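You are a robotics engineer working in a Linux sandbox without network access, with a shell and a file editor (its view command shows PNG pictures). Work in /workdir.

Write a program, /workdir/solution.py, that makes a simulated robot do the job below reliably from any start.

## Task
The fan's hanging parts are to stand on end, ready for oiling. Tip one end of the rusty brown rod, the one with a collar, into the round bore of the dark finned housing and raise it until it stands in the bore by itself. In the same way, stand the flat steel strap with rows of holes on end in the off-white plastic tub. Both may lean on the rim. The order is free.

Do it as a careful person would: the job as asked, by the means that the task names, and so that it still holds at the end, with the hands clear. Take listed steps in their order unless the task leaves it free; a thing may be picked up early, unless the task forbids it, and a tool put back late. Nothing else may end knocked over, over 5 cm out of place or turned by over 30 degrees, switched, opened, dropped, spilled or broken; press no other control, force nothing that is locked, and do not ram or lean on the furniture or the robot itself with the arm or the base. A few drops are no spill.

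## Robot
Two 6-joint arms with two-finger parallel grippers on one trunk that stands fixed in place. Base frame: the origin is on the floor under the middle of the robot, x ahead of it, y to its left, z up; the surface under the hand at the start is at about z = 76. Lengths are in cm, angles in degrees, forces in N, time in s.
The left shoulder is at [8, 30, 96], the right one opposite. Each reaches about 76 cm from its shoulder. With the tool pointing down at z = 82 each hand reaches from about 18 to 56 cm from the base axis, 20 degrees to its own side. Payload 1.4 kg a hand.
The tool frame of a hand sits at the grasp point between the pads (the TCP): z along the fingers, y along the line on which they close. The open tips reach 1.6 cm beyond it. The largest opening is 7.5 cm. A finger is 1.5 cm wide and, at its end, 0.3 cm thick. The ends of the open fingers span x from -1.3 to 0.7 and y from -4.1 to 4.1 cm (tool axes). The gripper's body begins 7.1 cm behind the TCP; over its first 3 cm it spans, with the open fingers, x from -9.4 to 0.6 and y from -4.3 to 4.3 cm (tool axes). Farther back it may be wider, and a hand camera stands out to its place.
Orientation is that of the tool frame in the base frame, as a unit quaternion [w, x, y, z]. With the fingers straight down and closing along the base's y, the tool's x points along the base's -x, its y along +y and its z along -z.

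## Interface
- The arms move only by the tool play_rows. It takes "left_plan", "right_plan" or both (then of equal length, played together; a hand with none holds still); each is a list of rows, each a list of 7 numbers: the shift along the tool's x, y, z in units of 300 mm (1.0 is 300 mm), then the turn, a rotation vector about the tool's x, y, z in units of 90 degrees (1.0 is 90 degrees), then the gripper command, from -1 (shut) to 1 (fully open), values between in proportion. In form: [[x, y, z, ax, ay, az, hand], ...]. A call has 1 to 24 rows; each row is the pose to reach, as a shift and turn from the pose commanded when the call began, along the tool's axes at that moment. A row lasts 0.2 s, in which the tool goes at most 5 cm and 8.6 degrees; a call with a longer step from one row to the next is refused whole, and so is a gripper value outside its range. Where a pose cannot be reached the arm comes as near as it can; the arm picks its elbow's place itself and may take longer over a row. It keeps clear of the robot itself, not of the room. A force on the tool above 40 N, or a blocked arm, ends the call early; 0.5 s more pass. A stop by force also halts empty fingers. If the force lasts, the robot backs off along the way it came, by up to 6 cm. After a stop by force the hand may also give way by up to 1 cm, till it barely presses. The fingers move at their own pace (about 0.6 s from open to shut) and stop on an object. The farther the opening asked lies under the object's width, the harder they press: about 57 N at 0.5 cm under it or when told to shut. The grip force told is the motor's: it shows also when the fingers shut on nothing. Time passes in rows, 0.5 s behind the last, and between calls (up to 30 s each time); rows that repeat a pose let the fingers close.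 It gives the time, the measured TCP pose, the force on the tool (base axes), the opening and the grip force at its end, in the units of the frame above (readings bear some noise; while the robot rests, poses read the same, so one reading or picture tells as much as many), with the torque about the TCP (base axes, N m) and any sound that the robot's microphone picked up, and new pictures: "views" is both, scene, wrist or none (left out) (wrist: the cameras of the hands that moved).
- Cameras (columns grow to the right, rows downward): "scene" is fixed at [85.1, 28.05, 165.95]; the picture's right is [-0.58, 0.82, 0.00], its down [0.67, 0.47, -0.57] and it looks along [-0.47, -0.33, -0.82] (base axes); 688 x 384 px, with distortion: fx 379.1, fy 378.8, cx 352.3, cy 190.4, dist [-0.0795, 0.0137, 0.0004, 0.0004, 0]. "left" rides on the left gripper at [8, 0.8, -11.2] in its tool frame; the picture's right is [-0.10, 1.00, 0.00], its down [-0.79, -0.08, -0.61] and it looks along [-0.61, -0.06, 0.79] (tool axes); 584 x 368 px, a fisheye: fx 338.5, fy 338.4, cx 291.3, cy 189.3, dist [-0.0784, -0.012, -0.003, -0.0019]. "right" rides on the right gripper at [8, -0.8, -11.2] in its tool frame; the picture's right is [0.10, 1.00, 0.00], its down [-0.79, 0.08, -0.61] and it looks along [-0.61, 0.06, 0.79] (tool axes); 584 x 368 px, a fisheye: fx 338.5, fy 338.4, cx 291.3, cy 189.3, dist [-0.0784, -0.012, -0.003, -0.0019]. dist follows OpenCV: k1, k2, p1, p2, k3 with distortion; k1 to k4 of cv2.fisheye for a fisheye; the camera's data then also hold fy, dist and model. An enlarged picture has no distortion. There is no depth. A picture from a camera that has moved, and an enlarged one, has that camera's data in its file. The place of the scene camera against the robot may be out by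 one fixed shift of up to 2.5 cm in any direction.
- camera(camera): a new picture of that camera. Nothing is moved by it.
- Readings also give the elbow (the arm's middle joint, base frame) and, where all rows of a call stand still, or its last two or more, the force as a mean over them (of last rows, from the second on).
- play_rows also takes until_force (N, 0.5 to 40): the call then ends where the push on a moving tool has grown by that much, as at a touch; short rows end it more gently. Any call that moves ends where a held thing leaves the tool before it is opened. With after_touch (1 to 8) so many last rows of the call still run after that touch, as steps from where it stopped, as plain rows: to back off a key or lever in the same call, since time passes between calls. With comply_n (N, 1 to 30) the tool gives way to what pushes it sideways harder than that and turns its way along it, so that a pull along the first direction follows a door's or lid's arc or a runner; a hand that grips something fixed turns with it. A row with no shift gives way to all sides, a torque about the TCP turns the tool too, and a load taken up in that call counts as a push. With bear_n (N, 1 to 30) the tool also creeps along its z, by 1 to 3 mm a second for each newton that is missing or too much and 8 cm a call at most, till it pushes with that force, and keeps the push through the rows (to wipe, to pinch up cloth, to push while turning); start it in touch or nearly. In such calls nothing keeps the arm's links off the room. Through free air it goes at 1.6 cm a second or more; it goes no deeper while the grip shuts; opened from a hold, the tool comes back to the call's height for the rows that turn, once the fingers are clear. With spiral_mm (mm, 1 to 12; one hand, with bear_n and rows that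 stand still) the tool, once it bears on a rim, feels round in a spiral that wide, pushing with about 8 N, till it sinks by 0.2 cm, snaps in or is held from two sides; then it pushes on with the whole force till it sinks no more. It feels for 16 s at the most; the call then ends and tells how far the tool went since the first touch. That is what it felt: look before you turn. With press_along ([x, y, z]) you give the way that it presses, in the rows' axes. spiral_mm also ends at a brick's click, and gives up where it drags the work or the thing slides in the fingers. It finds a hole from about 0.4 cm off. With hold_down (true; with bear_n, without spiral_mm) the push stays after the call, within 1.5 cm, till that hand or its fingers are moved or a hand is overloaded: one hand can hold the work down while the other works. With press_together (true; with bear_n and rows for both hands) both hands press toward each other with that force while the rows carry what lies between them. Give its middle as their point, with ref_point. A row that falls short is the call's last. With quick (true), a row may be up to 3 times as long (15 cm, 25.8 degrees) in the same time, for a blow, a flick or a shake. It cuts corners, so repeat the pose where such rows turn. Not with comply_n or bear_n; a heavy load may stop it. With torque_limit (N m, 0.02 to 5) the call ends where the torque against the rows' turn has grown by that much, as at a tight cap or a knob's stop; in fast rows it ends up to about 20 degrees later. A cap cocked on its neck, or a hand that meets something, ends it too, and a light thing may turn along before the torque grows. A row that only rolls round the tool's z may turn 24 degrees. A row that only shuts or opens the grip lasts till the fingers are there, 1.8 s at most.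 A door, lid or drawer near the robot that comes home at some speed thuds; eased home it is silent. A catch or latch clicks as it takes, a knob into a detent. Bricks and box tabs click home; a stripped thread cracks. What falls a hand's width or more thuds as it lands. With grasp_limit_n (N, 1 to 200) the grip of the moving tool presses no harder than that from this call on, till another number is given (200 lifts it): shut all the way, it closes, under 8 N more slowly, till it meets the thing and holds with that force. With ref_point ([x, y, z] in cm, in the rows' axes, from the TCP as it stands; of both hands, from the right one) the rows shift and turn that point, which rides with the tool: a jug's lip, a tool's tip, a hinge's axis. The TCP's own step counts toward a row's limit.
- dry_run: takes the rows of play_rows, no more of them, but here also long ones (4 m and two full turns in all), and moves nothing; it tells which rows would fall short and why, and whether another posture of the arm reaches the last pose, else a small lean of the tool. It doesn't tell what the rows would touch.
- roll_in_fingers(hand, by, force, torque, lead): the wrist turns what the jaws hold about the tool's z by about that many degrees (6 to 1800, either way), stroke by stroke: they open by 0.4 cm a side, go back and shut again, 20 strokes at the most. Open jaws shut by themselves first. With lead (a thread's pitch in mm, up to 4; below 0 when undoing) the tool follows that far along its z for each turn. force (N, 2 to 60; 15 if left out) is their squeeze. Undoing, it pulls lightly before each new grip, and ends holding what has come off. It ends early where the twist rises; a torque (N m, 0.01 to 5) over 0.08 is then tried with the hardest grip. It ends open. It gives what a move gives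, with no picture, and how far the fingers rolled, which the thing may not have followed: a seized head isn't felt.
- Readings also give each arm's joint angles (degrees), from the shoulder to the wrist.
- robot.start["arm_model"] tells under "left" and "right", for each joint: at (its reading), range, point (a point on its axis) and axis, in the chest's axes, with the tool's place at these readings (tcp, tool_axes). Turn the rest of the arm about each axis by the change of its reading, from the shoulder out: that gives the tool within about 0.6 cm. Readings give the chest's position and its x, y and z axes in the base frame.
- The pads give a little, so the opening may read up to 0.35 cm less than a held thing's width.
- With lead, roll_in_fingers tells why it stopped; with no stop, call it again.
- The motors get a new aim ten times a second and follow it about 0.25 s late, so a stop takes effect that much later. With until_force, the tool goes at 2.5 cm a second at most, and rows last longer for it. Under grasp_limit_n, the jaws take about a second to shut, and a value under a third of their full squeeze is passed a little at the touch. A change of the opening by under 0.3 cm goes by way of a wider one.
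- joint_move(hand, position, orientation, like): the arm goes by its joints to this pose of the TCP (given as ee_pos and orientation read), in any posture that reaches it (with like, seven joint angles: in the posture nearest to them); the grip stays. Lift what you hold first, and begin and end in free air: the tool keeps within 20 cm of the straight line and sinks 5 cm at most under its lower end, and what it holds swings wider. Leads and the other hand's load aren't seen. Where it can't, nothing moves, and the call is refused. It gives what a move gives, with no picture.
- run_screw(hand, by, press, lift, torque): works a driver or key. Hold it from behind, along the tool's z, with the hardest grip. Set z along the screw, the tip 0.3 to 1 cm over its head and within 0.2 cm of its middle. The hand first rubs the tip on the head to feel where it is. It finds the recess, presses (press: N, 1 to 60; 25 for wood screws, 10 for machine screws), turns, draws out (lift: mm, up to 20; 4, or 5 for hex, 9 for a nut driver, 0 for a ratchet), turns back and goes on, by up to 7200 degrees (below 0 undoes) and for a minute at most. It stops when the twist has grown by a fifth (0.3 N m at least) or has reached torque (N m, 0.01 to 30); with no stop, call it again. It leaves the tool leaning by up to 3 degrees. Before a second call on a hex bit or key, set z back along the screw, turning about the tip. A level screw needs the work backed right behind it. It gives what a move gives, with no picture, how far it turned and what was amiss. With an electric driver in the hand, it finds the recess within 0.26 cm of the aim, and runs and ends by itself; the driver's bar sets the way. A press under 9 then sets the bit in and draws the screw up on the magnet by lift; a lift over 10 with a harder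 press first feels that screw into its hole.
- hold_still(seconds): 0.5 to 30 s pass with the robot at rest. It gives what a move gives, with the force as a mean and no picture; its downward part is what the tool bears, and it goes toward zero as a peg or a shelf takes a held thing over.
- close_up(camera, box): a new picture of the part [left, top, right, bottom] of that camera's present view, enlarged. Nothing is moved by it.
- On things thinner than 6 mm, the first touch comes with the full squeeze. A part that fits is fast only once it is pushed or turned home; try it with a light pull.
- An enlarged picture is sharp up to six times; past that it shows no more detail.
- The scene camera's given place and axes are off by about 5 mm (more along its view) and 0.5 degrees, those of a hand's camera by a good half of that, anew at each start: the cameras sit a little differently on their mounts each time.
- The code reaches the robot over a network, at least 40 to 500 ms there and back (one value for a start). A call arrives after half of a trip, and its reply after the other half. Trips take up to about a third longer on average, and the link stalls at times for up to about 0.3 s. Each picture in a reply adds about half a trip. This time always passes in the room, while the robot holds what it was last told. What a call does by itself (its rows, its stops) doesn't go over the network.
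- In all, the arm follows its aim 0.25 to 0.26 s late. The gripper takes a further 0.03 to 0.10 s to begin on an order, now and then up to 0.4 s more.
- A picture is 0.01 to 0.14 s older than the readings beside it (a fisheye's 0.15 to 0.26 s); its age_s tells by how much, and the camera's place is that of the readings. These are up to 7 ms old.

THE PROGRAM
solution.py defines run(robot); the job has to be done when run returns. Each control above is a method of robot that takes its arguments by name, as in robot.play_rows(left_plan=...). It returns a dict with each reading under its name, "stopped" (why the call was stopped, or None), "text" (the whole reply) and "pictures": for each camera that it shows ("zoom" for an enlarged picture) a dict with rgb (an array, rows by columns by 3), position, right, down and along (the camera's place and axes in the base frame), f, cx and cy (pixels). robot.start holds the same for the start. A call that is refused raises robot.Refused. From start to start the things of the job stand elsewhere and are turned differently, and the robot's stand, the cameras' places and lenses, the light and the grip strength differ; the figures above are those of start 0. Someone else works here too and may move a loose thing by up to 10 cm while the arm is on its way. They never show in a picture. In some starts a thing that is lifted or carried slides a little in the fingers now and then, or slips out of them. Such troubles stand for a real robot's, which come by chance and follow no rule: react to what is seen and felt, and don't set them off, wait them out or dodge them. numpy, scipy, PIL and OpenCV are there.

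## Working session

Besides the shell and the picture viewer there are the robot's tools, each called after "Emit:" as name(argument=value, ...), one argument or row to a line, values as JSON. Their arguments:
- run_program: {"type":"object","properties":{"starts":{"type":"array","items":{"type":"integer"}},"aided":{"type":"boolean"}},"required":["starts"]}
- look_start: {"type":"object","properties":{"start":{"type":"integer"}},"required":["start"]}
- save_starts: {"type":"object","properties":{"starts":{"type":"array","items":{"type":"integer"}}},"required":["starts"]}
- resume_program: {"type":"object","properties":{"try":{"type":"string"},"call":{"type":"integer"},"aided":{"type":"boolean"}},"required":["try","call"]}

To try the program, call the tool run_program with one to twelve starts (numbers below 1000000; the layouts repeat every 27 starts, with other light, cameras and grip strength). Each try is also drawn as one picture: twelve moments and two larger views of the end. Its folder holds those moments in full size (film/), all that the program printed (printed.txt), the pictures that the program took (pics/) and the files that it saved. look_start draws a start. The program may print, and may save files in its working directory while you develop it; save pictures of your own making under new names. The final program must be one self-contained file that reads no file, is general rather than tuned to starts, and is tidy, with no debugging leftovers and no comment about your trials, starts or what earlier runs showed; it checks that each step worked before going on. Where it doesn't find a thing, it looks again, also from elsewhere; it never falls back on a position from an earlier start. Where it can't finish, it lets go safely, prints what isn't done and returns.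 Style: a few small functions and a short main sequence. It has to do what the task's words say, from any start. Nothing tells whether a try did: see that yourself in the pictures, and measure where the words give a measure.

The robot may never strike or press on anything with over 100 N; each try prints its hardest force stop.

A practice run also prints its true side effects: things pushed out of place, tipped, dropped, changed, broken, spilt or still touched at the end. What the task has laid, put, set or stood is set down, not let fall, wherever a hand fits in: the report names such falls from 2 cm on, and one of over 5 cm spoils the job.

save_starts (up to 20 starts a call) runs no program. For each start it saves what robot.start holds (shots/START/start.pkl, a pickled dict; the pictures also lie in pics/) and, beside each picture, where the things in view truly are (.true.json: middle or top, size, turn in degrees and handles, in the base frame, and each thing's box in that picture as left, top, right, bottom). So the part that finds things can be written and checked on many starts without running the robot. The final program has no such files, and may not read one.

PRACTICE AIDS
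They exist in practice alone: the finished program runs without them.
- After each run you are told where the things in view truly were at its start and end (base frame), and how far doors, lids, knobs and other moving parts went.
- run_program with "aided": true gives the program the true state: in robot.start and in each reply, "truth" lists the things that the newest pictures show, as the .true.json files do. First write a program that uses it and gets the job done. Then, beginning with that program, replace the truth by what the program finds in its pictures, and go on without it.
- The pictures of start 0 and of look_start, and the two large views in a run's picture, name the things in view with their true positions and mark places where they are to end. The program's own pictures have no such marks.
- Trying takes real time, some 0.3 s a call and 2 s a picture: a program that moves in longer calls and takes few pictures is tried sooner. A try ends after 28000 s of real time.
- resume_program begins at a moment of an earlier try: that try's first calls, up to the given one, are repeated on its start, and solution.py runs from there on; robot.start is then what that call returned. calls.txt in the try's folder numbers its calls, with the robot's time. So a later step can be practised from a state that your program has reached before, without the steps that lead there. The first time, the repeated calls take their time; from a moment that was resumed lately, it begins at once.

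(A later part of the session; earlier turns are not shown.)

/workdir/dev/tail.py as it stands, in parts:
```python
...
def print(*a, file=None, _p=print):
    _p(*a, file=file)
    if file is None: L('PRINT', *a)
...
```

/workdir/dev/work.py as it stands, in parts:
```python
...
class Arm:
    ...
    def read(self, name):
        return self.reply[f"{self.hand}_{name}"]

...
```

```bash
cd /workdir; cp -r src dev/src_v5; cat > dev/st1.py <<'E'
import re,glob,numpy as np,sys
np.set_printoptions(precision=1,suppress=True)
def v(s): return np.array(list(map(float,s.split())))
for f in sorted(sum([glob.glob(f'/workdir/runs/{r}_*/log.txt') for r in sys.argv[1:]],[])):
    L=open(f).read().split('\n');ves={}
    for i,l in enumerate(L):
        m=re.search(r' (tub|housing) .*?\[(.*?)\].*TRUE \[(.*?)\]',l)
        if m: ves[m[1]]=(v(m[2]),v(m[3]))
        m=re.search(r' look (tub|housing) .*?\[(.*?)\]',l)
        if m and m[1] in ves: ves[m[1]]=(v(m[2]),ves[m[1]][1])
        m=re.search(r'HOVER face(-?\d+) lean(-?\d+) tilt(\S+) cost \S+ (.) w (\S+)',l)
        if m:
            th='strap' if float(m[5])>3 else 'rod';V=ves.get('tub' if th=='strap' else 'housing')
            if V is None: continue
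            a=np.radians(float(m[1]));R=np.array([[-np.cos(a),-np.sin(a),0],[np.sin(a),-np.cos(a),0],[0,0,1]])
            out=[]
            for k in L[i+1:i+8]:
                n=re.search(r'load \[(.*?)\] hd \S+ tilt (\S+) TRUE \[(.*?)\] yaw \S+ tilt (\S+) z \[(.*?),',k)
                if n: out.append((R@((v(n[3])-v(n[1]))-(V[1]-V[0])*(1,1,0)),n[2],n[4]))
                n=re.search(r'released.*tilt (\S+)',k)
                if n: out.append(n[1]);break
            print(th,f.split('/')[3],m[4],m[1],m[2],m[3],*out)
E
python3 dev/st1.py 033 034 035 039 041 042 | sort -s -k1,1 | sed "s/array//g; s/[(']//g"
```

```text
rod 033_start10 r 133 270 9/9 [-0.1,  0.1, -0.4]), 81, 88) [-0.2, -0.1, -0.1]), 81, 89) 90
rod 033_start11 l -159 90 9/9 [-0. ,  0.2, -0.8]), 81, 92) [ 0. ,  0.1, -0.6]), 81, 94) 93
rod 033_start9 r 173 0 9/9 [ 0. ,  0.7, -0.7]), 81, 99) [ 0.2,  0.5, -0.8]), 80, 99) 100
rod 034_start12 l 165 0 9/9 [-0.1, -0.8, -1.6]), 81, 95) [ 0. , -0.8, -1.2]), 80, 96) 97
rod 034_start24 l -179 315 9/9 [ 0.3, -0.3, -1.5]), 81, 93) [ 0.3, -0.3, -1.5]), 80, 94) 95
rod 035_start14 l -163 90 9/9 [-0. , -0.1, -0.8]), 81, 88) [-0. , -0.1, -0.4]), 81, 89) 90
rod 035_start15 l -170 270 9/9 [ 0.6, -0.3, -1.9]), 81, 95) [ 0.8, -0.6, -1.6]), 81, 96) 108
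rod 035_start16 l -154 270 9/9 [ 0. , -0.4, -0.9]), 81, 94) [-0.1, -0.5, -0.7]), 81, 95) 96
rod 035_start19 l -175 0 9/9 [-0.3, -0.8, -0.1]), 81, 97) [-0. , -0.5,  0.2]), 81, 98) 97
rod 039_start1 r 150 90 9/9 [-0.1,  0.6, -1. ]), 81, 87) [ 0. ,  0.6, -0.7]), 81, 88) 91
rod 039_start20 r 173 90 9/9 [ 0. , -0.2, -0.2]), 81, 88) [0.2, 0. , 0.1]), 81, 89) 91
rod 041_start21 l 170 0 22/9 [-0.4,  0.6, -0.5]), 68, 109) [-0.3,  0.5, -0.1]), 80, 98) 98
rod 041_start23 l -163 90 9/9 [-0.2, -0.2, -0.5]), 81, 92) [-0.1, -0.1, -0.3]), 81, 93) 90
rod 041_start26 r 135 270 9/9 [ 0. ,  0. , -0.1]), 81, 89) [ 0.1, -0.1,  0.2]), 81, 90) 90
rod 042_start18 l -163 0 9/9 [ 0.8, -0.1, -1.5]), 81, 106) [ 0.9, -0.2, -1.3]), 80, 107) 116
rod 042_start36 r 173 0 9/9 [ 0. ,  0.6, -0.4]), 81, 98) [ 0.3,  0.5, -0.2]), 80, 99) 116
rod 042_start45 l -153 0 9/9 [ 0.1, -0. , -0.9]), 81, 99) [ 0.2, -0. , -0.6]), 80, 99) 101
rod 042_start47 r 173 0 9/9 [-0.5,  0.3,  1.2]), 81, 97) [-0.6,  0.4,  1.5]), 80, 98) 90
rod 042_start72 l -163 90 9/9 [ 0.2, -0.4, -0.8]), 81, 85) [ 0. , -0.2, -0.6]), 81, 86) 92
strap 033_start10 r 160 180 24/22 [-0.1,  0.4, -0.6]), 66, 66) [-0.1,  0.6, -0.2]), 69, 67) 47
strap 033_start11 l 167 180 10/10 [ 0.2,  0.5, -0.8]), 80, 82) [ 0.3,  0.3, -0.8]), 81, 83) 83
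strap 034_start12 l 139 180 10/10 [-0.3,  0. , -0.9]), 80, 73) [-0.4,  0.5, -0.8]), 81, 74) 46
strap 034_start22 l 158 180 10/10 [-0.1, -0.7, -0.1]), 80, 80) [-0.2, -0.4,  0.1]), 81, 81) 82
strap 034_start24 r -168 0 24/10 [ 0.2, -0.1,  0.1]), 66, 119) [-0. , -0.1, -0.2]), 79, 102) 103
strap 035_start13 r 52 180 10/10 [-0.3,  0.3,  0.2]), 80, 80) [-0.4,  0.4,  0.5]), 82, 77) 46
strap 035_start14 l 209 180 10/10 [ 0.4,  0.1, -0.1]), 80, 80) [ 0.3,  0.1, -0.1]), 81, 81) 81
strap 035_start15 l 161 180 10/10 [ 0.2,  0.8, -0.3]), 80, 79) [ 0.4,  0.8, -0.1]), 81, 80) 81
strap 035_start16 l 172 180 10/10 [-0.3,  0.7, -0.5]), 80, 79) [-0.4,  0.6, -0.5]), 81, 80) 80
strap 035_start19 r -164 0 10/10 [0. , 0.5, 0.1]), 80, 101) [0.4, 0.3, 0.2]), 79, 102) 133
strap 039_start1 r 166 180 24/22 [ 0.2,  0.7, -0.4]), 66, 67) [ 0.4,  0.9, -0.1]), 69, 69) 46
strap 039_start17 l 151 180 10/10 [-0.2, -0.1, -1.2]), 80, 79) [-0.3, -0.1, -1.2]), 81, 80) 79
strap 039_start20 r 98 180 10/10 [-0.8,  0.2,  0.1]), 81, 74) [-0.9,  0.3,  0.1]), 81, 73) 46
strap 039_start7 r 141 180 24/22 [ 0.1, -0.3, -1. ]), 66, 66) [ 0.2, -0.1, -0.9]), 69, 67) 46
strap 039_start8 r -164 0 24/10 [ 0.1,  0.3, -0.4]), 66, 116) [ 0. ,  0.1, -0.2]), 79, 103) 109
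strap 041_start21 l 153 180 24/22 [ 0.5,  0.3, -0.5]), 66, 68) [ 0.4,  0.2, -0.2]), 69, 71) 46
strap 041_start23 l 166 180 10/10 [ 0.1,  0.2, -0.7]), 80, 79) [ 0.2,  0.1, -0.7]), 81, 80) 81
strap 041_start25 l 116 180 10/10 [-0.2,  0.3, -0.5]), 80, 79) [-0.2,  0.4, -0.4]), 81, 80) 80
strap 041_start26 r 146 180 10/10 [0.4, 0.4, 0. ]), 80, 80) [ 0.3,  0.6, -0.1]), 81, 80) 80
strap 041_start35 r -144 0 24/10 [-0.4,  0.2,  0.1]), 66, 115) [-0.2,  0.2,  0.2]), 79, 101) 104
strap 042_start18 l 152 180 10/10 [ 1. ,  0.7, -0.6]), 80, 90) [ 1.1,  0.7, -0.4]), 81, 91) 90
strap 042_start36 r 174 180 24/22 [0.5, 0.2, 0.1]), 66, 66) [0.8, 0.1, 0. ]), 69, 68) 46
strap 042_start45 l 152 180 10/10 [ 1. ,  0.7, -0.8]), 80, 88) [ 0.8,  0.8, -0.7]), 81, 89) 84
strap 042_start47 r 108 180 10/10 [-0. ,  0.2, -0.8]), 80, 79) [-0.3,  0.6, -0.6]), 81, 79) 46
strap 042_start72 l 152 180 10/10 [ 0.6,  0.9, -1.3]), 80, 85) [ 0.5,  0.8, -1.2]), 81, 86) 83
```

```bash
cd /workdir; cat > dev/st2.py <<'E'
import re,glob,numpy as np,sys
for f in sorted(sum([glob.glob(f'/workdir/runs/{r}_*/log.txt') for r in sys.argv[1:]],[])):
    L=open(f).read().split('\n');sw=[]
    for i,l in enumerate(L):
        if 'PLAN' in l: plan=' '.join(l.split()[7:11]);sw=[]
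        m=re.search(r'sink -> (\S+) . w \S+ g 0 F \[(.*?)\]',l)
        if m: snk=m[1]+' Fz'+m[2].split()[-1]
        m=re.search(r'swung \w+ (\S+)',l)
        if m: sw.append(m[1])
        m=re.search(r'lifted.*tilt (\S+) TRUE.*z \[(.*?), (.*?)\]',l)
        if m: sw.append(f'(lift {m[1]} true ±{np.degrees(np.arcsin(min(1,(float(m[3])-float(m[2])-.4)/14))):.0f})')
        m=re.search(r'HOVER face(-?\d+) lean(-?\d+) tilt(\S+) cost \S+ (.) w (\S+)',l)
        if m and float(m[5])>3:
            n=re.search(r'load \[(.*?)\] hd \S+ tilt (\S+) TRUE \[(.*?)\] yaw \S+ tilt (\S+) z \[(.*?),',L[i+1])
            if not n: continue
            b,t=float(n[2]),float(n[4]);e=(t-b) if m[2]=='180' else (b-(180-t))
            print(f.split('/')[3],plan,'sink',snk,'true sunk %.0f'%e,*sw)
E
python3 dev/st2.py 033 034 035 039 041 042
```

```text
033_start10 turn180 off4.7 side-0 pitch0 sink 0.1 Fz8.5 true sunk 0 0.9 (lift -2 true ±2) -0.6
033_start11 turn180 off4.7 side-0 pitch0 sink -0.1 Fz16.8 true sunk 2 -2.1 (lift 0 true ±1) -0.6
034_start12 turn180 off4.7 side-0 pitch0 sink -0.1 Fz6.8 true sunk -7 -0.9 (lift -1 true ±1) 8.3 1.4
034_start22 turn180 off4.7 side-0 pitch22 sink -0.0 Fz10.1 true sunk 0 0.9 1.2 0.3 (lift 19 true ±21) -5.5 0.3
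034_start24 turn0 off4.7 side-0 pitch22 sink -0.2 Fz9.4 true sunk 5 -3.2 -0.3 (lift 1 true ±4) 2.7
035_start13 turn180 off4.7 side-0 pitch30 sink -0.8 Fz7.9 true sunk 0 -5.0 -4.1 (lift 1 true ±3) 4.7
035_start14 turn180 off4.7 side-0 pitch0 sink -0.1 Fz12.7 true sunk 0 -1.1 (lift -0 true ±0) -1.1
035_start15 turn180 off4.7 side-0 pitch12 sink -0.2 Fz10.1 true sunk -1 -2.3 -2.8 (lift -0 true ±0) -3.4
035_start16 turn180 off4.7 side-0 pitch12 sink -0.1 Fz7.8 true sunk -1 0.2 0.2 (lift -0 true ±0) -1.2
035_start19 turn180 off4.7 side-0 pitch22 sink -0.5 Fz5.2 true sunk 1 -5.8 -2.6 (lift 2 true ±5) -2.3
039_start1 turn180 off4.7 side-0 pitch0 sink -0.2 Fz5.3 true sunk 1 -3.0 (lift -2 true ±2) -3.7
039_start17 turn180 off4.7 side-0 pitch0 sink 0.1 Fz7.1 true sunk -1 0.4 (lift -1 true ±2) 1.4
039_start20 turn0 off4.7 side-0 pitch12 sink -0.2 Fz6.1 true sunk -7 -1.5 (lift 1 true ±2) 6.2
039_start7 turn180 off3.5 side-0 pitch-10 sink -0.0 Fz6.8 true sunk 0 -0.1 (lift -3 true ±3) 0.8
039_start8 turn180 off4.7 side-0 pitch22 sink 0.1 Fz8.8 true sunk 2 1.2 (lift 1 true ±2) 2.4
041_start21 turn180 off4.7 side-0 pitch-10 sink -0.1 Fz8.3 true sunk 2 -1.4 (lift 0 true ±0) -0.8
041_start23 turn180 off4.7 side-0 pitch0 sink 0.1 Fz12.7 true sunk -1 -1.1 (lift -1 true ±1) -1.8
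041_start25 turn180 off4.7 side-0 pitch0 sink -0.0 Fz6.6 true sunk -1 -2.0 (lift -2 true ±2) -2.7
041_start26 turn180 off4.7 side-0 pitch0 sink 0.0 Fz8.4 true sunk 0 0.6 (lift -2 true ±2) 0.4
041_start35 turn0 off4.7 side-0 pitch22 sink -0.0 Fz6.8 true sunk 1 0.0 (lift 2 true ±3) 0.6
042_start18 turn180 off4.7 side-0 pitch12 sink -0.2 Fz17.1 true sunk 10 -3.9 -4.4 (lift -0 true ±0) 8.0 -4.3 -0.7
042_start36 turn180 off4.7 side-0 pitch-10 sink -0.2 Fz4.2 true sunk 0 -3.5 (lift -1 true ±2) -2.1
042_start45 turn180 off4.7 side-0 pitch12 sink -0.1 Fz19.8 true sunk 8 -3.4 -0.4 (lift 0 true ±5) 3.6
042_start47 turn0 off4.7 side-0 pitch12 sink -0.1 Fz7.5 true sunk -1 -0.7 (lift 0 true ±1) 9.0 7.9 -13.5 11.5 -0.9
042_start72 turn180 off4.7 side-0 pitch12 sink -0.0 Fz19.3 true sunk 5 -1.8 -1.8 (lift -0 true ±1) -1.2
```

```bash
cd /workdir; wc -l src/*.py; cat build.sh
```

```text
  293 src/p1_robot.py
  152 src/p2_view.py
  178 src/p3_find.py
  131 src/p4_world.py
  260 src/p5_plan.py
  321 src/p6_job.py
 1335 total
#!/bin/bash
# build.sh [dev [experiment.py]] : concatenates src parts into solution.py (dev adds the logging tail)
cd /workdir; cat src/p*.py > solution.py; cp solution.py dev/work.py
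[ "$1" = dev ] && cat dev/tail.py $2 >> solution.py
python3 -m py_compile solution.py && wc -l solution.py
```

```bash
cd /workdir; cat src/p1*.py src/p2*.py
```

```text
"""Stand the rod in the finned housing and the slotted strap in the plastic tub.

Lengths are in cm and angles in degrees; a pose is a 4x4 matrix in the robot's base frame.
"""
import itertools
from collections import Counter
from dataclasses import dataclass, replace

import cv2
import numpy as np
from scipy import ndimage
from scipy.optimize import least_squares
from scipy.spatial import KDTree
from scipy.spatial.distance import cdist
from scipy.spatial.transform import Rotation

TABLE = 76.0


class Trouble(Exception):
    """A step did not go as planned."""


class Slip(Trouble):
    """A thing has left the fingers."""


# ---------------------------------------------------------------- geometry

inv = np.linalg.inv
norm = np.linalg.norm


def shift(x=0.0, y=0.0, z=0.0):
    offset = np.stack(np.broadcast_arrays(x, y, z), -1)
    pose = np.tile(np.eye(4), offset.shape[:-1] + (1, 1))
    pose[..., :3, 3] = offset
    return pose


def spin(axis, degrees):
    angle = np.radians(degrees)
    i, j = {"x": (1, 2), "y": (2, 0), "z": (0, 1)}[axis]
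    pose = np.tile(np.eye(4), np.shape(angle) + (1, 1))
    pose[..., i, i] = pose[..., j, j] = np.cos(angle)
    pose[..., j, i], pose[..., i, j] = np.sin(angle), -np.sin(angle)
    return pose


def to_pose(twist):
    """The pose that six numbers give: a shift and a rotation vector."""
    pose = shift(*twist.T[:3])
    pose[..., :3, :3] = Rotation.from_rotvec(twist[..., 3:], degrees=True).as_matrix()
    return pose


def to_twist(pose):
    return np.r_[pose[:3, 3], Rotation.from_matrix(pose[:3, :3]).as_rotvec(degrees=True)]


def origin(pose):
    return pose[..., :3, 3]


def apply(pose, points):
    return points @ np.swapaxes(pose[..., :3, :3], -1, -2) + pose[..., None, :3, 3]


def grid(*axes):
    return np.stack(np.meshgrid(*axes, indexing="ij"), -1)


def box(xs, ys, zs, count=2):
    return grid(*(np.linspace(*span, count) for span in (xs, ys, zs))).reshape(-1, 3)


def circle(radius, count):
    angle = np.arange(count) * 2 * np.pi / count
    return radius * np.c_[np.cos(angle), np.sin(angle), 0 * angle]


# ---------------------------------------------------------------- the robot's build

SIDE = {"left": 1, "right": -1}
UPPER_ARM, FOREARM, WRIST_LINK, KINK = 26.4, 25.2, 7.4, 13.77
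WRIST = np.array([-4.37, 0.0, -16.64])
JOINT_LOW = np.array([-140, -88, 13.8, -88, -88, -118])
JOINT_HIGH = np.array([140, 118, 175, 88, 88, 118])
GIVE = np.array([0, 0.06, 0.07, 0.51, 0.57, 0.57])      # how far 1 kg on a lever of 1 cm bends each joint
PLINTH = np.array([[-10, 16], [-44.5, 44.5], [80, 86]])
COLUMN = np.array([[-2.5, 2.5], [-2.5, 2.5], [86, 150]])
FINGERTIP = np.array([-0.3, 0.0, 1.6])
OPEN = 7.5


def arm_base(hand):
    return np.array([6.0, 30.0 * SIDE[hand], 96.0])


def links(hand, q):
    """Poses of shoulder, elbow, forearm's end, wrist and tool at the joint angles q."""
    q = np.moveaxis(np.asarray(q, float), -1, 0)
    shoulder = shift(*arm_base(hand)) @ spin("z", q[0]) @ shift(x=2) @ spin("y", q[1])
    elbow = shoulder @ shift(z=UPPER_ARM) @ spin("y", q[2] - KINK)
    forearm = elbow @ shift(z=FOREARM) @ spin("y", q[3] + KINK)
    wrist = forearm @ shift(z=WRIST_LINK)
    tool = wrist @ spin("x", -q[4]) @ spin("z", -q[5]) @ shift(*-WRIST)
    return shoulder, elbow, forearm, wrist, tool


def forward(hand, q):
    return links(hand, q)[-1]


def inverse(hand, tool):
    """Joint angles for a tool pose, and the room (about cm) left to the arm's limits."""
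    x, y, z = np.moveaxis(origin(tool @ shift(*WRIST)) - arm_base(hand), -1, 0)
    yaw = np.degrees(np.arctan2(y, x))
    turned = spin("z", -yaw) @ tool
    side = np.degrees(np.arcsin(np.clip(turned[..., 1, 2], -1, 1)))
    pitch = (np.degrees(np.arctan2(turned[..., 0, 2], turned[..., 2, 2])) + 45) % 360 - 45
    roll = np.degrees(np.arctan2(-turned[..., 1, 0], turned[..., 1, 1]))
    out = np.hypot(x, y) - 2 - WRIST_LINK * np.sin(np.radians(pitch))
    up = z - WRIST_LINK * np.cos(np.radians(pitch))
    span = np.hypot(out, up)
    bend = np.arccos(np.clip((span**2 - UPPER_ARM**2 - FOREARM**2) / (2 * UPPER_ARM * FOREARM), -1, 1))
    shoulder = np.degrees(np.arctan2(out, up) - np.arctan2(FOREARM * np.sin(bend), UPPER_ARM + FOREARM * np.cos(bend)))
    elbow = np.degrees(bend) + KINK
    q = np.stack([yaw, shoulder, elbow, pitch - shoulder - elbow, side, roll], -1)
    to_limits = np.minimum(q - JOINT_LOW, JOINT_HIGH - q).min(-1)
    return q, np.min([UPPER_ARM + FOREARM - span, to_limits / 4, np.hypot(x, y) / 2 - 4], 0)


def within_reach(hand, tool):
    return forward(hand, inverse(hand, tool)[0].clip(JOINT_LOW + (0, 0, 4, 0, 0, 0), JOINT_HIGH))


def sag(hand, q, load):
    """By how much the weight of a held thing bends each joint."""
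    if load is None:
        return 0 * q
    heights = (forward(hand, q[..., None, :] + np.eye(7, 6, -1)) @ inv(load.tool))[..., 2, 3]
    return load.thing.mass * GIVE * np.degrees(heights[..., :1] - heights[..., 1:])


def hand_parts(width):
    """The fingers, body, motor, camera and camera stalk as convex point sets in the tool frame."""
    parts = []
    for side in (1, -1):
        tip = box((-1.2, 0.6), (side * width / 2, side * (width / 2 + 0.4)), (1.6, 1.6))
        root = box((-9.4, 0.6), (side * width / 2, side * (width / 2 + 2.7)), (-7.1, -7.1))
        parts.append(np.concatenate([tip + (root - tip) * share for share in np.linspace(0, 1, 4)]))
    return parts + [box((-9.4, 0.6), (-4.4, 4.4), (-10.1, -7.1), 3), box((-7.9, -0.9), (-3.5, 3.5), (-20, -10), 3),
                    box((7.4, 11.2), (-2.5, 2.5), (-14.8, -11.2)), box((0, 7.4), (-1, 1), (-14.5, -12.5))]


def arm_parts(hand, q, width):
    """The whole arm as convex point sets in the base frame."""
    *joints, tool = links(hand, q)
    joints = [arm_base(hand) - (0, 0, 6)] + [origin(joint) for joint in joints]
    ball = np.concatenate([apply(spin("y", turn), circle(5, 8)) for turn in (0, 45, 90, 135)])
    limbs = [(np.linspace(a, b, 4)[:, None] + ball).reshape(-1, 3) for a, b in zip(joints, joints[1:])]
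    return limbs + [apply(tool, part) for part in hand_parts(width)]


# ---------------------------------------------------------------- moving an arm

class Arm:
    """One arm. Goals are true poses: the sag and the joint errors that the cameras reveal are allowed for."""

    def __init__(self, robot, hand):
        self.robot, self.hand, self.reply = robot, hand, robot.start
        self.aim = self.reading()
        self.opening = OPEN
        self.error = np.zeros(6)
        self.load = None

    def read(self, name):
        return self.reply[f"{self.hand}_{name}"]

    def reading(self):
        pose = shift(*self.read("ee_pos"))
        pose[:3, :3] = Rotation.from_quat(np.roll(self.read("orientation"), -1)).as_matrix()
        return pose

    def angles(self):
        return inverse(self.hand, self.reading())[0]

    def pose(self):
        return forward(self.hand, self.angles() + self.error)

    def holding(self):
        return self.load is not None and -0.6 < self.read("gripper_width") - 2 * self.load.thing.half_width < 1

    def play(self, path, pace=(4.7, 8.3)):
        """Command poses one after the other, at most so many cm and degrees a row. Returns whether all were allowed."""
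        poses, path = [], within_reach(self.hand, np.array(path))
        for start, end in zip([self.aim, *path], path):
            twist = to_twist(inv(start) @ end)
            count = int(max(norm(twist.reshape(2, 3), axis=1) / pace)) + 1
            poses += [start @ to_pose(twist * n / count) for n in range(1, count + 1)]
        # Rows that end with the arm far under their aim count as blocked, so there it goes by its joints instead.
        rows = max((n for n, pose in enumerate(poses[:24], 1) if self.droop(pose) < 5), default=0)
        part, rest = poses[:rows or 4], poses[rows or 4:]
        if rows or not self.joint_move(part[-1]):
            self.play_rows(part)
        allowed = self.went_well()
        return (not rest or self.play(rest, pace)) and allowed

    def droop(self, pose):
        q = inverse(self.hand, pose)[0]
        return pose[2, 3] - forward(self.hand, q + sag(self.hand, q, self.load))[2, 3]

    def play_rows(self, poses):
        rows = [[*to_twist(inv(self.aim) @ pose) / np.repeat([30, 90], 3), 2 * self.opening / OPEN - 1] for pose in poses]
        self.reply, self.aim = self.robot.play_rows(**{self.hand + "_plan": np.array(rows).tolist()}), poses[-1]

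    def joint_move(self, pose):
        turn = np.roll(Rotation.from_matrix(pose[:3, :3]).as_quat(), 1)
        try:
            self.reply = self.robot.joint_move(hand=self.hand, position=origin(pose).tolist(), orientation=turn.tolist(), like=self.read("joint angles"))
        except self.robot.Refused:
            return False
        self.aim = pose
        return True

    def went_well(self):
        """Whether the last call ran as asked. If not, the commanded pose is stated anew, so that the arm stays where it is."""
        stopped = self.reply["stopped"]
        if not stopped and "short by" not in self.reply["text"]:
            return True
        self.restate()
        if stopped:
            raise (Slip if "left the tool" in stopped else Trouble)(stopped)
        return False

    def restate(self):
        self.aim = within_reach(self.hand, forward(self.hand, self.angles() - self.holding() * sag(self.hand, self.angles(), self.load)))
        self.joint_move(self.aim)

    def grip(self, opening):
        self.opening = min(opening, OPEN)
        self.play_rows([self.aim] * 7)
        self.went_well()

    def relax(self, share=1.0):
        """Take back that share of the push on what the hand touches."""
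        self.play([self.aim @ to_pose(share * to_twist(inv(self.aim) @ self.reading()))])

    def miss(self, goal):
        """How many cm and degrees the hand is from the goal."""
        return norm(to_twist(inv(self.pose()) @ goal).reshape(2, 3), axis=1)

    def move(self, goal):
        """Go straight by what the joints lack to the goal."""
        lack = inverse(self.hand, goal)[0] - self.angles() - self.error
        return self.play([forward(self.hand, inverse(self.hand, self.aim)[0] + lack)], pace=(1.5, 4))

    def settle(self, goal):
        """Move until the soft joints have really brought the hand to the goal."""
        for _ in range(6):
            if all(self.miss(goal) < (0.3, 1)):
                return
            self.move(goal)
        if any(self.miss(goal) > (2, 6)):
            raise Trouble(f"the {self.hand} hand does not get to its goal")

    def swing(self, stations):
        """Go by the joints through the stations, easing in and out."""
        knots = np.r_[[inverse(self.hand, self.aim)[0]], stations - self.error - sag(self.hand, stations, self.load)]
        poses = forward(self.hand, np.concatenate([np.linspace(a, b, 400) for a, b in zip(knots, knots[1:])]))
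        steps = inv(poses[:-1]) @ poses[1:]
        turns = np.degrees(Rotation.from_matrix(steps[:, :3, :3]).magnitude())
        rows = np.cumsum(np.maximum(norm(origin(steps), axis=1) / 4, turns / 7)) * (1.5 if self.load else 1)
        ends = np.linspace(0, 1, int(1.25 * rows[-1]) + 3)[1:]
        ends = (ends - 0.2 * np.sin(2 * np.pi * ends) / (2 * np.pi)) * rows[-1]
        self.play([*poses[1:][np.searchsorted(rows, ends[:-1])], poses[-1], poses[-1]])

    def sink(self, pose_at, height, up=(0, 0, 1), deepest=-6):
        """Follow poses of falling height, which should meet a floor at 0, until the hand is borne up. Returns the height."""
        for _ in range(40):
            borne = origin(self.reading() - self.aim) @ up
            if borne > 1.6 or norm(self.read("contact_force")) > 20 or height < deepest:
                break
            lower = height - np.clip(max(height, -borne) / 3, 0.5, 3)
            goal = pose_at(lower)
            allowed = self.move(goal)
            height = lower + (height - lower) * (origin(self.pose() - goal) @ up) / (origin(pose_at(height) - goal) @ up)
            if any(self.miss(pose_at(height)) > (3, 8)):
                raise Trouble(f"the {self.hand} hand was pushed aside")
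            if not allowed:
                break
        return height


# ---------------------------------------------------------------- pictures

WORKSPACE = np.array([[-5.0, 100.0], [-90.0, 90.0]])


def plane(bounds, step, z):
    return grid(*(np.arange(low, high, step) for low, high in bounds), [z])[:, :, 0]


def square(half):
    return np.array([[-half, half]] * 2, float)


def blur(image, weight, sigma):
    """Gaussian mean of the image over the weighted pixels."""
    weight = weight.astype(np.float32)
    return cv2.GaussianBlur(image * weight, (0, 0), sigma) / (cv2.GaussianBlur(weight, (0, 0), sigma) + 1e-5)


class View:
    """A picture with its camera. Colours are relative to the bench top, and NaN where the robot is in the way."""

    def __init__(self, camera, picture, arms):
        self.camera, self.picture = camera, picture
        self.q = arms[camera].angles() if camera in arms else None
        self.given = shift(*picture["position"])
        self.given[:3, :3] = np.transpose([picture["right"], picture["down"], picture["along"]])
        self.pose = self.given
        self.colour = picture["rgb"].astype(np.float32)
        self.colour[self.hidden(arms)] = np.nan
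        seen = self.sample(plane(WORKSPACE, 1.0, TABLE)).reshape(-1, 3)
        seen = seen[np.isfinite(seen[:, 0])]
        seen = seen[np.argsort(seen.sum(1))] if len(seen) > 20 else np.full((20, 3), np.nan)
        self.colour /= np.median(seen[int(0.6 * len(seen)):int(0.95 * len(seen))], 0) + 1

    def project(self, points):
        """Pixels of points in the base frame; NaN for those far off the camera's axis."""
        x, y, z = np.tensordot(self.pose[:3, :3], points - origin(self.pose), (0, -1)).astype(np.float32)
        off_axis = np.hypot(x, y) + 1e-9
        angle = np.arctan2(off_axis, z)
        angle = np.where(angle < 1.3, angle, np.nan)
        lens = self.picture
        radius, terms = (angle, 4) if lens.get("model") == "fisheye" else (np.tan(angle), 2)
        bulge = np.polyval(np.float32([1, *lens.get("dist", ())[:terms]])[::-1], radius * radius)
        scale = lens["f"] * radius * bulge / off_axis
        return np.stack([x * scale + lens["cx"], y * scale + lens["cy"]], -1)

    def hidden(self, arms):
        """Mask of the pixels that show the robot or lie outside the lens's circle."""
        parts = [box(*PLINTH, 12), box(*COLUMN, 12)]
        for arm in arms.values():
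            parts += arm_parts(arm.hand, arm.angles(), arm.read("gripper_width"))
        mask = np.zeros(self.colour.shape[:2], np.uint8)
        for part in parts:
            pixels = self.project(part)
            pixels = pixels[np.isfinite(pixels[:, 0])].astype(np.int32)
            if len(pixels) > 2 and norm(part.mean(0) - origin(self.pose)) > 5:
                cv2.fillConvexPoly(mask, cv2.convexHull(pixels), 1)
        if self.q is not None:
            rows, columns = np.indices(mask.shape)
            mask[np.hypot(columns - self.picture["cx"], rows - self.picture["cy"]) > 305] = 1
        return cv2.dilate(mask, np.ones((11, 11))) > 0

    def sample(self, points, image=None):
        """Colours seen along the lines of sight through a 2-D array of points."""
        pixels = np.nan_to_num(self.project(points), nan=-9).astype(np.float32)
        image = self.colour if image is None else image
        return cv2.remap(image, pixels, None, cv2.INTER_LINEAR, borderValue=(np.nan,) * 4)

    def bare(self):
        """1 where the picture shows the smooth, light bench top, 0 where something else, NaN where the robot."""
        grey = np.log(np.nan_to_num(self.colour.mean(-1)) + 0.1)
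        smooth = np.abs(cv2.GaussianBlur(grey, (0, 0), 1) - cv2.GaussianBlur(grey, (0, 0), 3)) < 0.07
        light = likeness(cv2.GaussianBlur(self.colour, (3, 3), 0), BENCH) > 0.5
        return cv2.morphologyEx(np.float32(smooth & light), cv2.MORPH_OPEN, np.ones((7, 7))) + 0 * self.colour[..., 0]

    def find_marks(self):
        """Scratches and stains of the bench top: their directions from the camera, and descriptors."""
        coarse = plane(WORKSPACE, 2.0, TABLE)
        near = coarse[np.isfinite(self.sample(coarse)[..., 0]) & (norm(coarse - origin(self.pose), axis=-1) < self.picture["f"] / 5)]
        self.rays, self.marks = np.zeros((0, 3)), np.zeros((0, 128), np.float32)
        if len(near) < 20:
            return
        points = plane(np.c_[near.min(0), near.max(0)][:2], 0.12, TABLE)
        grey = np.nan_to_num(self.sample(points).mean(-1))
        light = cv2.erode(np.uint8(grey > 0.55), np.ones((5, 5)))
        grey = np.log(grey + 0.1)
        detail = np.clip(128 + 1500.0 * light * (blur(grey, light, 1.2) - blur(grey, light, 10)), 0, 255)
        keys, marks = cv2.SIFT_create(2500, contrastThreshold=0.015).detectAndCompute(np.uint8(detail), light)
        if keys:
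            places = points[0, 0] + 0.12 * np.array([(key.pt[1], key.pt[0], 0) for key in keys])
            self.rays = apply(inv(self.pose), places)
            self.marks = np.sqrt(marks / marks.sum(1, keepdims=True))


def on_table(poses, rays):
    """Where rays, given in their cameras' frames, meet the bench top."""
    way = np.einsum("...ij,...j->...i", poses[..., :3, :3], rays)
    return (origin(poses) + way * (TABLE - poses[..., 2, 3:]) / way[..., 2:])[..., :2]


def common_marks(a, b, gate):
    """Pairs of rays along which two views see the same marks of the bench top, at most the gate apart."""
    if min(len(a.rays), len(b.rays)) < 20 or norm(origin(a.pose) - origin(b.pose)) < 4 * gate:
        return []
    at_a, at_b = on_table(a.pose, a.rays), on_table(b.pose, b.rays)
    shared = np.flatnonzero(KDTree(at_b).query(at_a)[0] < 2)
    apart = cdist(at_a[shared], at_b)
    alike = np.where(apart < 7, a.marks[shared] @ b.marks.T, 0)
    rows, j = np.arange(len(shared)), alike.argmax(1)
    first, alike[rows, j] = alike[rows, j], 0
    sure = (1 - first < 0.64 * (1 - alike.max(1))) & (apart[rows, j] < gate)
    i, j = shared[sure], j[sure]
    if len(set(j)) < 15:
        return []
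    agree = cv2.findHomography(at_a[i], at_b[j], cv2.RANSAC, 0.3)[1].ravel() > 0
    i, j = i[agree], j[agree]
    if len(set(j)) < 15 or abs(at_a[i].std(0).sum() / at_b[j].std(0).sum() - 1) > 0.15:
        return []
    return list(zip(a.rays[i], b.rays[j]))[::1 + len(i) // 30]


def adjust(views, matches):
    """Correct the cameras' poses so that matched marks coincide. Returns each arm's joint errors."""
    handheld = {hand: [n for n, view in enumerate(views) if view.camera == hand] for hand in SIDE}
    q = {hand: np.array([views[n].q for n in handheld[hand]]) for hand in SIDE}
    mounts = {hand: inv(forward(hand, q[hand])) @ [views[n].given for n in handheld[hand]] for hand in SIDE}
    scene = [n for n, view in enumerate(views) if view.camera == "scene"]
    first, second, rays_a, rays_b = (np.array([match[k] for match in matches]) for k in range(4))
    spread = np.array([[1.2] * 3 + [0.4] * 3] + [[0.2] * 3 + [0.25] * 3] * 2 + [[1.3] * 6] * 2 + [[0.4] * 6] * sum(map(len, q.values())))

    def unpack(x):
        x = x.reshape(-1, 6) * spread
        poses = np.array([view.given for view in views])
        poses[scene] = poses[scene] @ to_pose(x[0])
        own = dict(zip(SIDE, np.split(x[5:], [len(q["left"])])))
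        for k, hand in enumerate(SIDE):
            poses[handheld[hand]] = forward(hand, q[hand] + x[3 + k] + own[hand]) @ mounts[hand] @ to_pose(x[1 + k])
        return poses, {hand: (x[3 + k], own[hand][-1]) for k, hand in enumerate(SIDE)}

    def misfit(x):
        poses = unpack(x)[0]
        gaps = (on_table(poses[first], rays_a) - on_table(poses[second], rays_b)).ravel() / 0.2
        return np.r_[x, gaps / (1 + gaps**2) ** 0.25]

    x = np.zeros(spread.size)
    poses, errors = unpack(least_squares(misfit, x, method="lm", max_nfev=7 * len(x)).x if matches else x)
    for view, pose in zip(views, poses):
        view.pose = pose
    return errors
```

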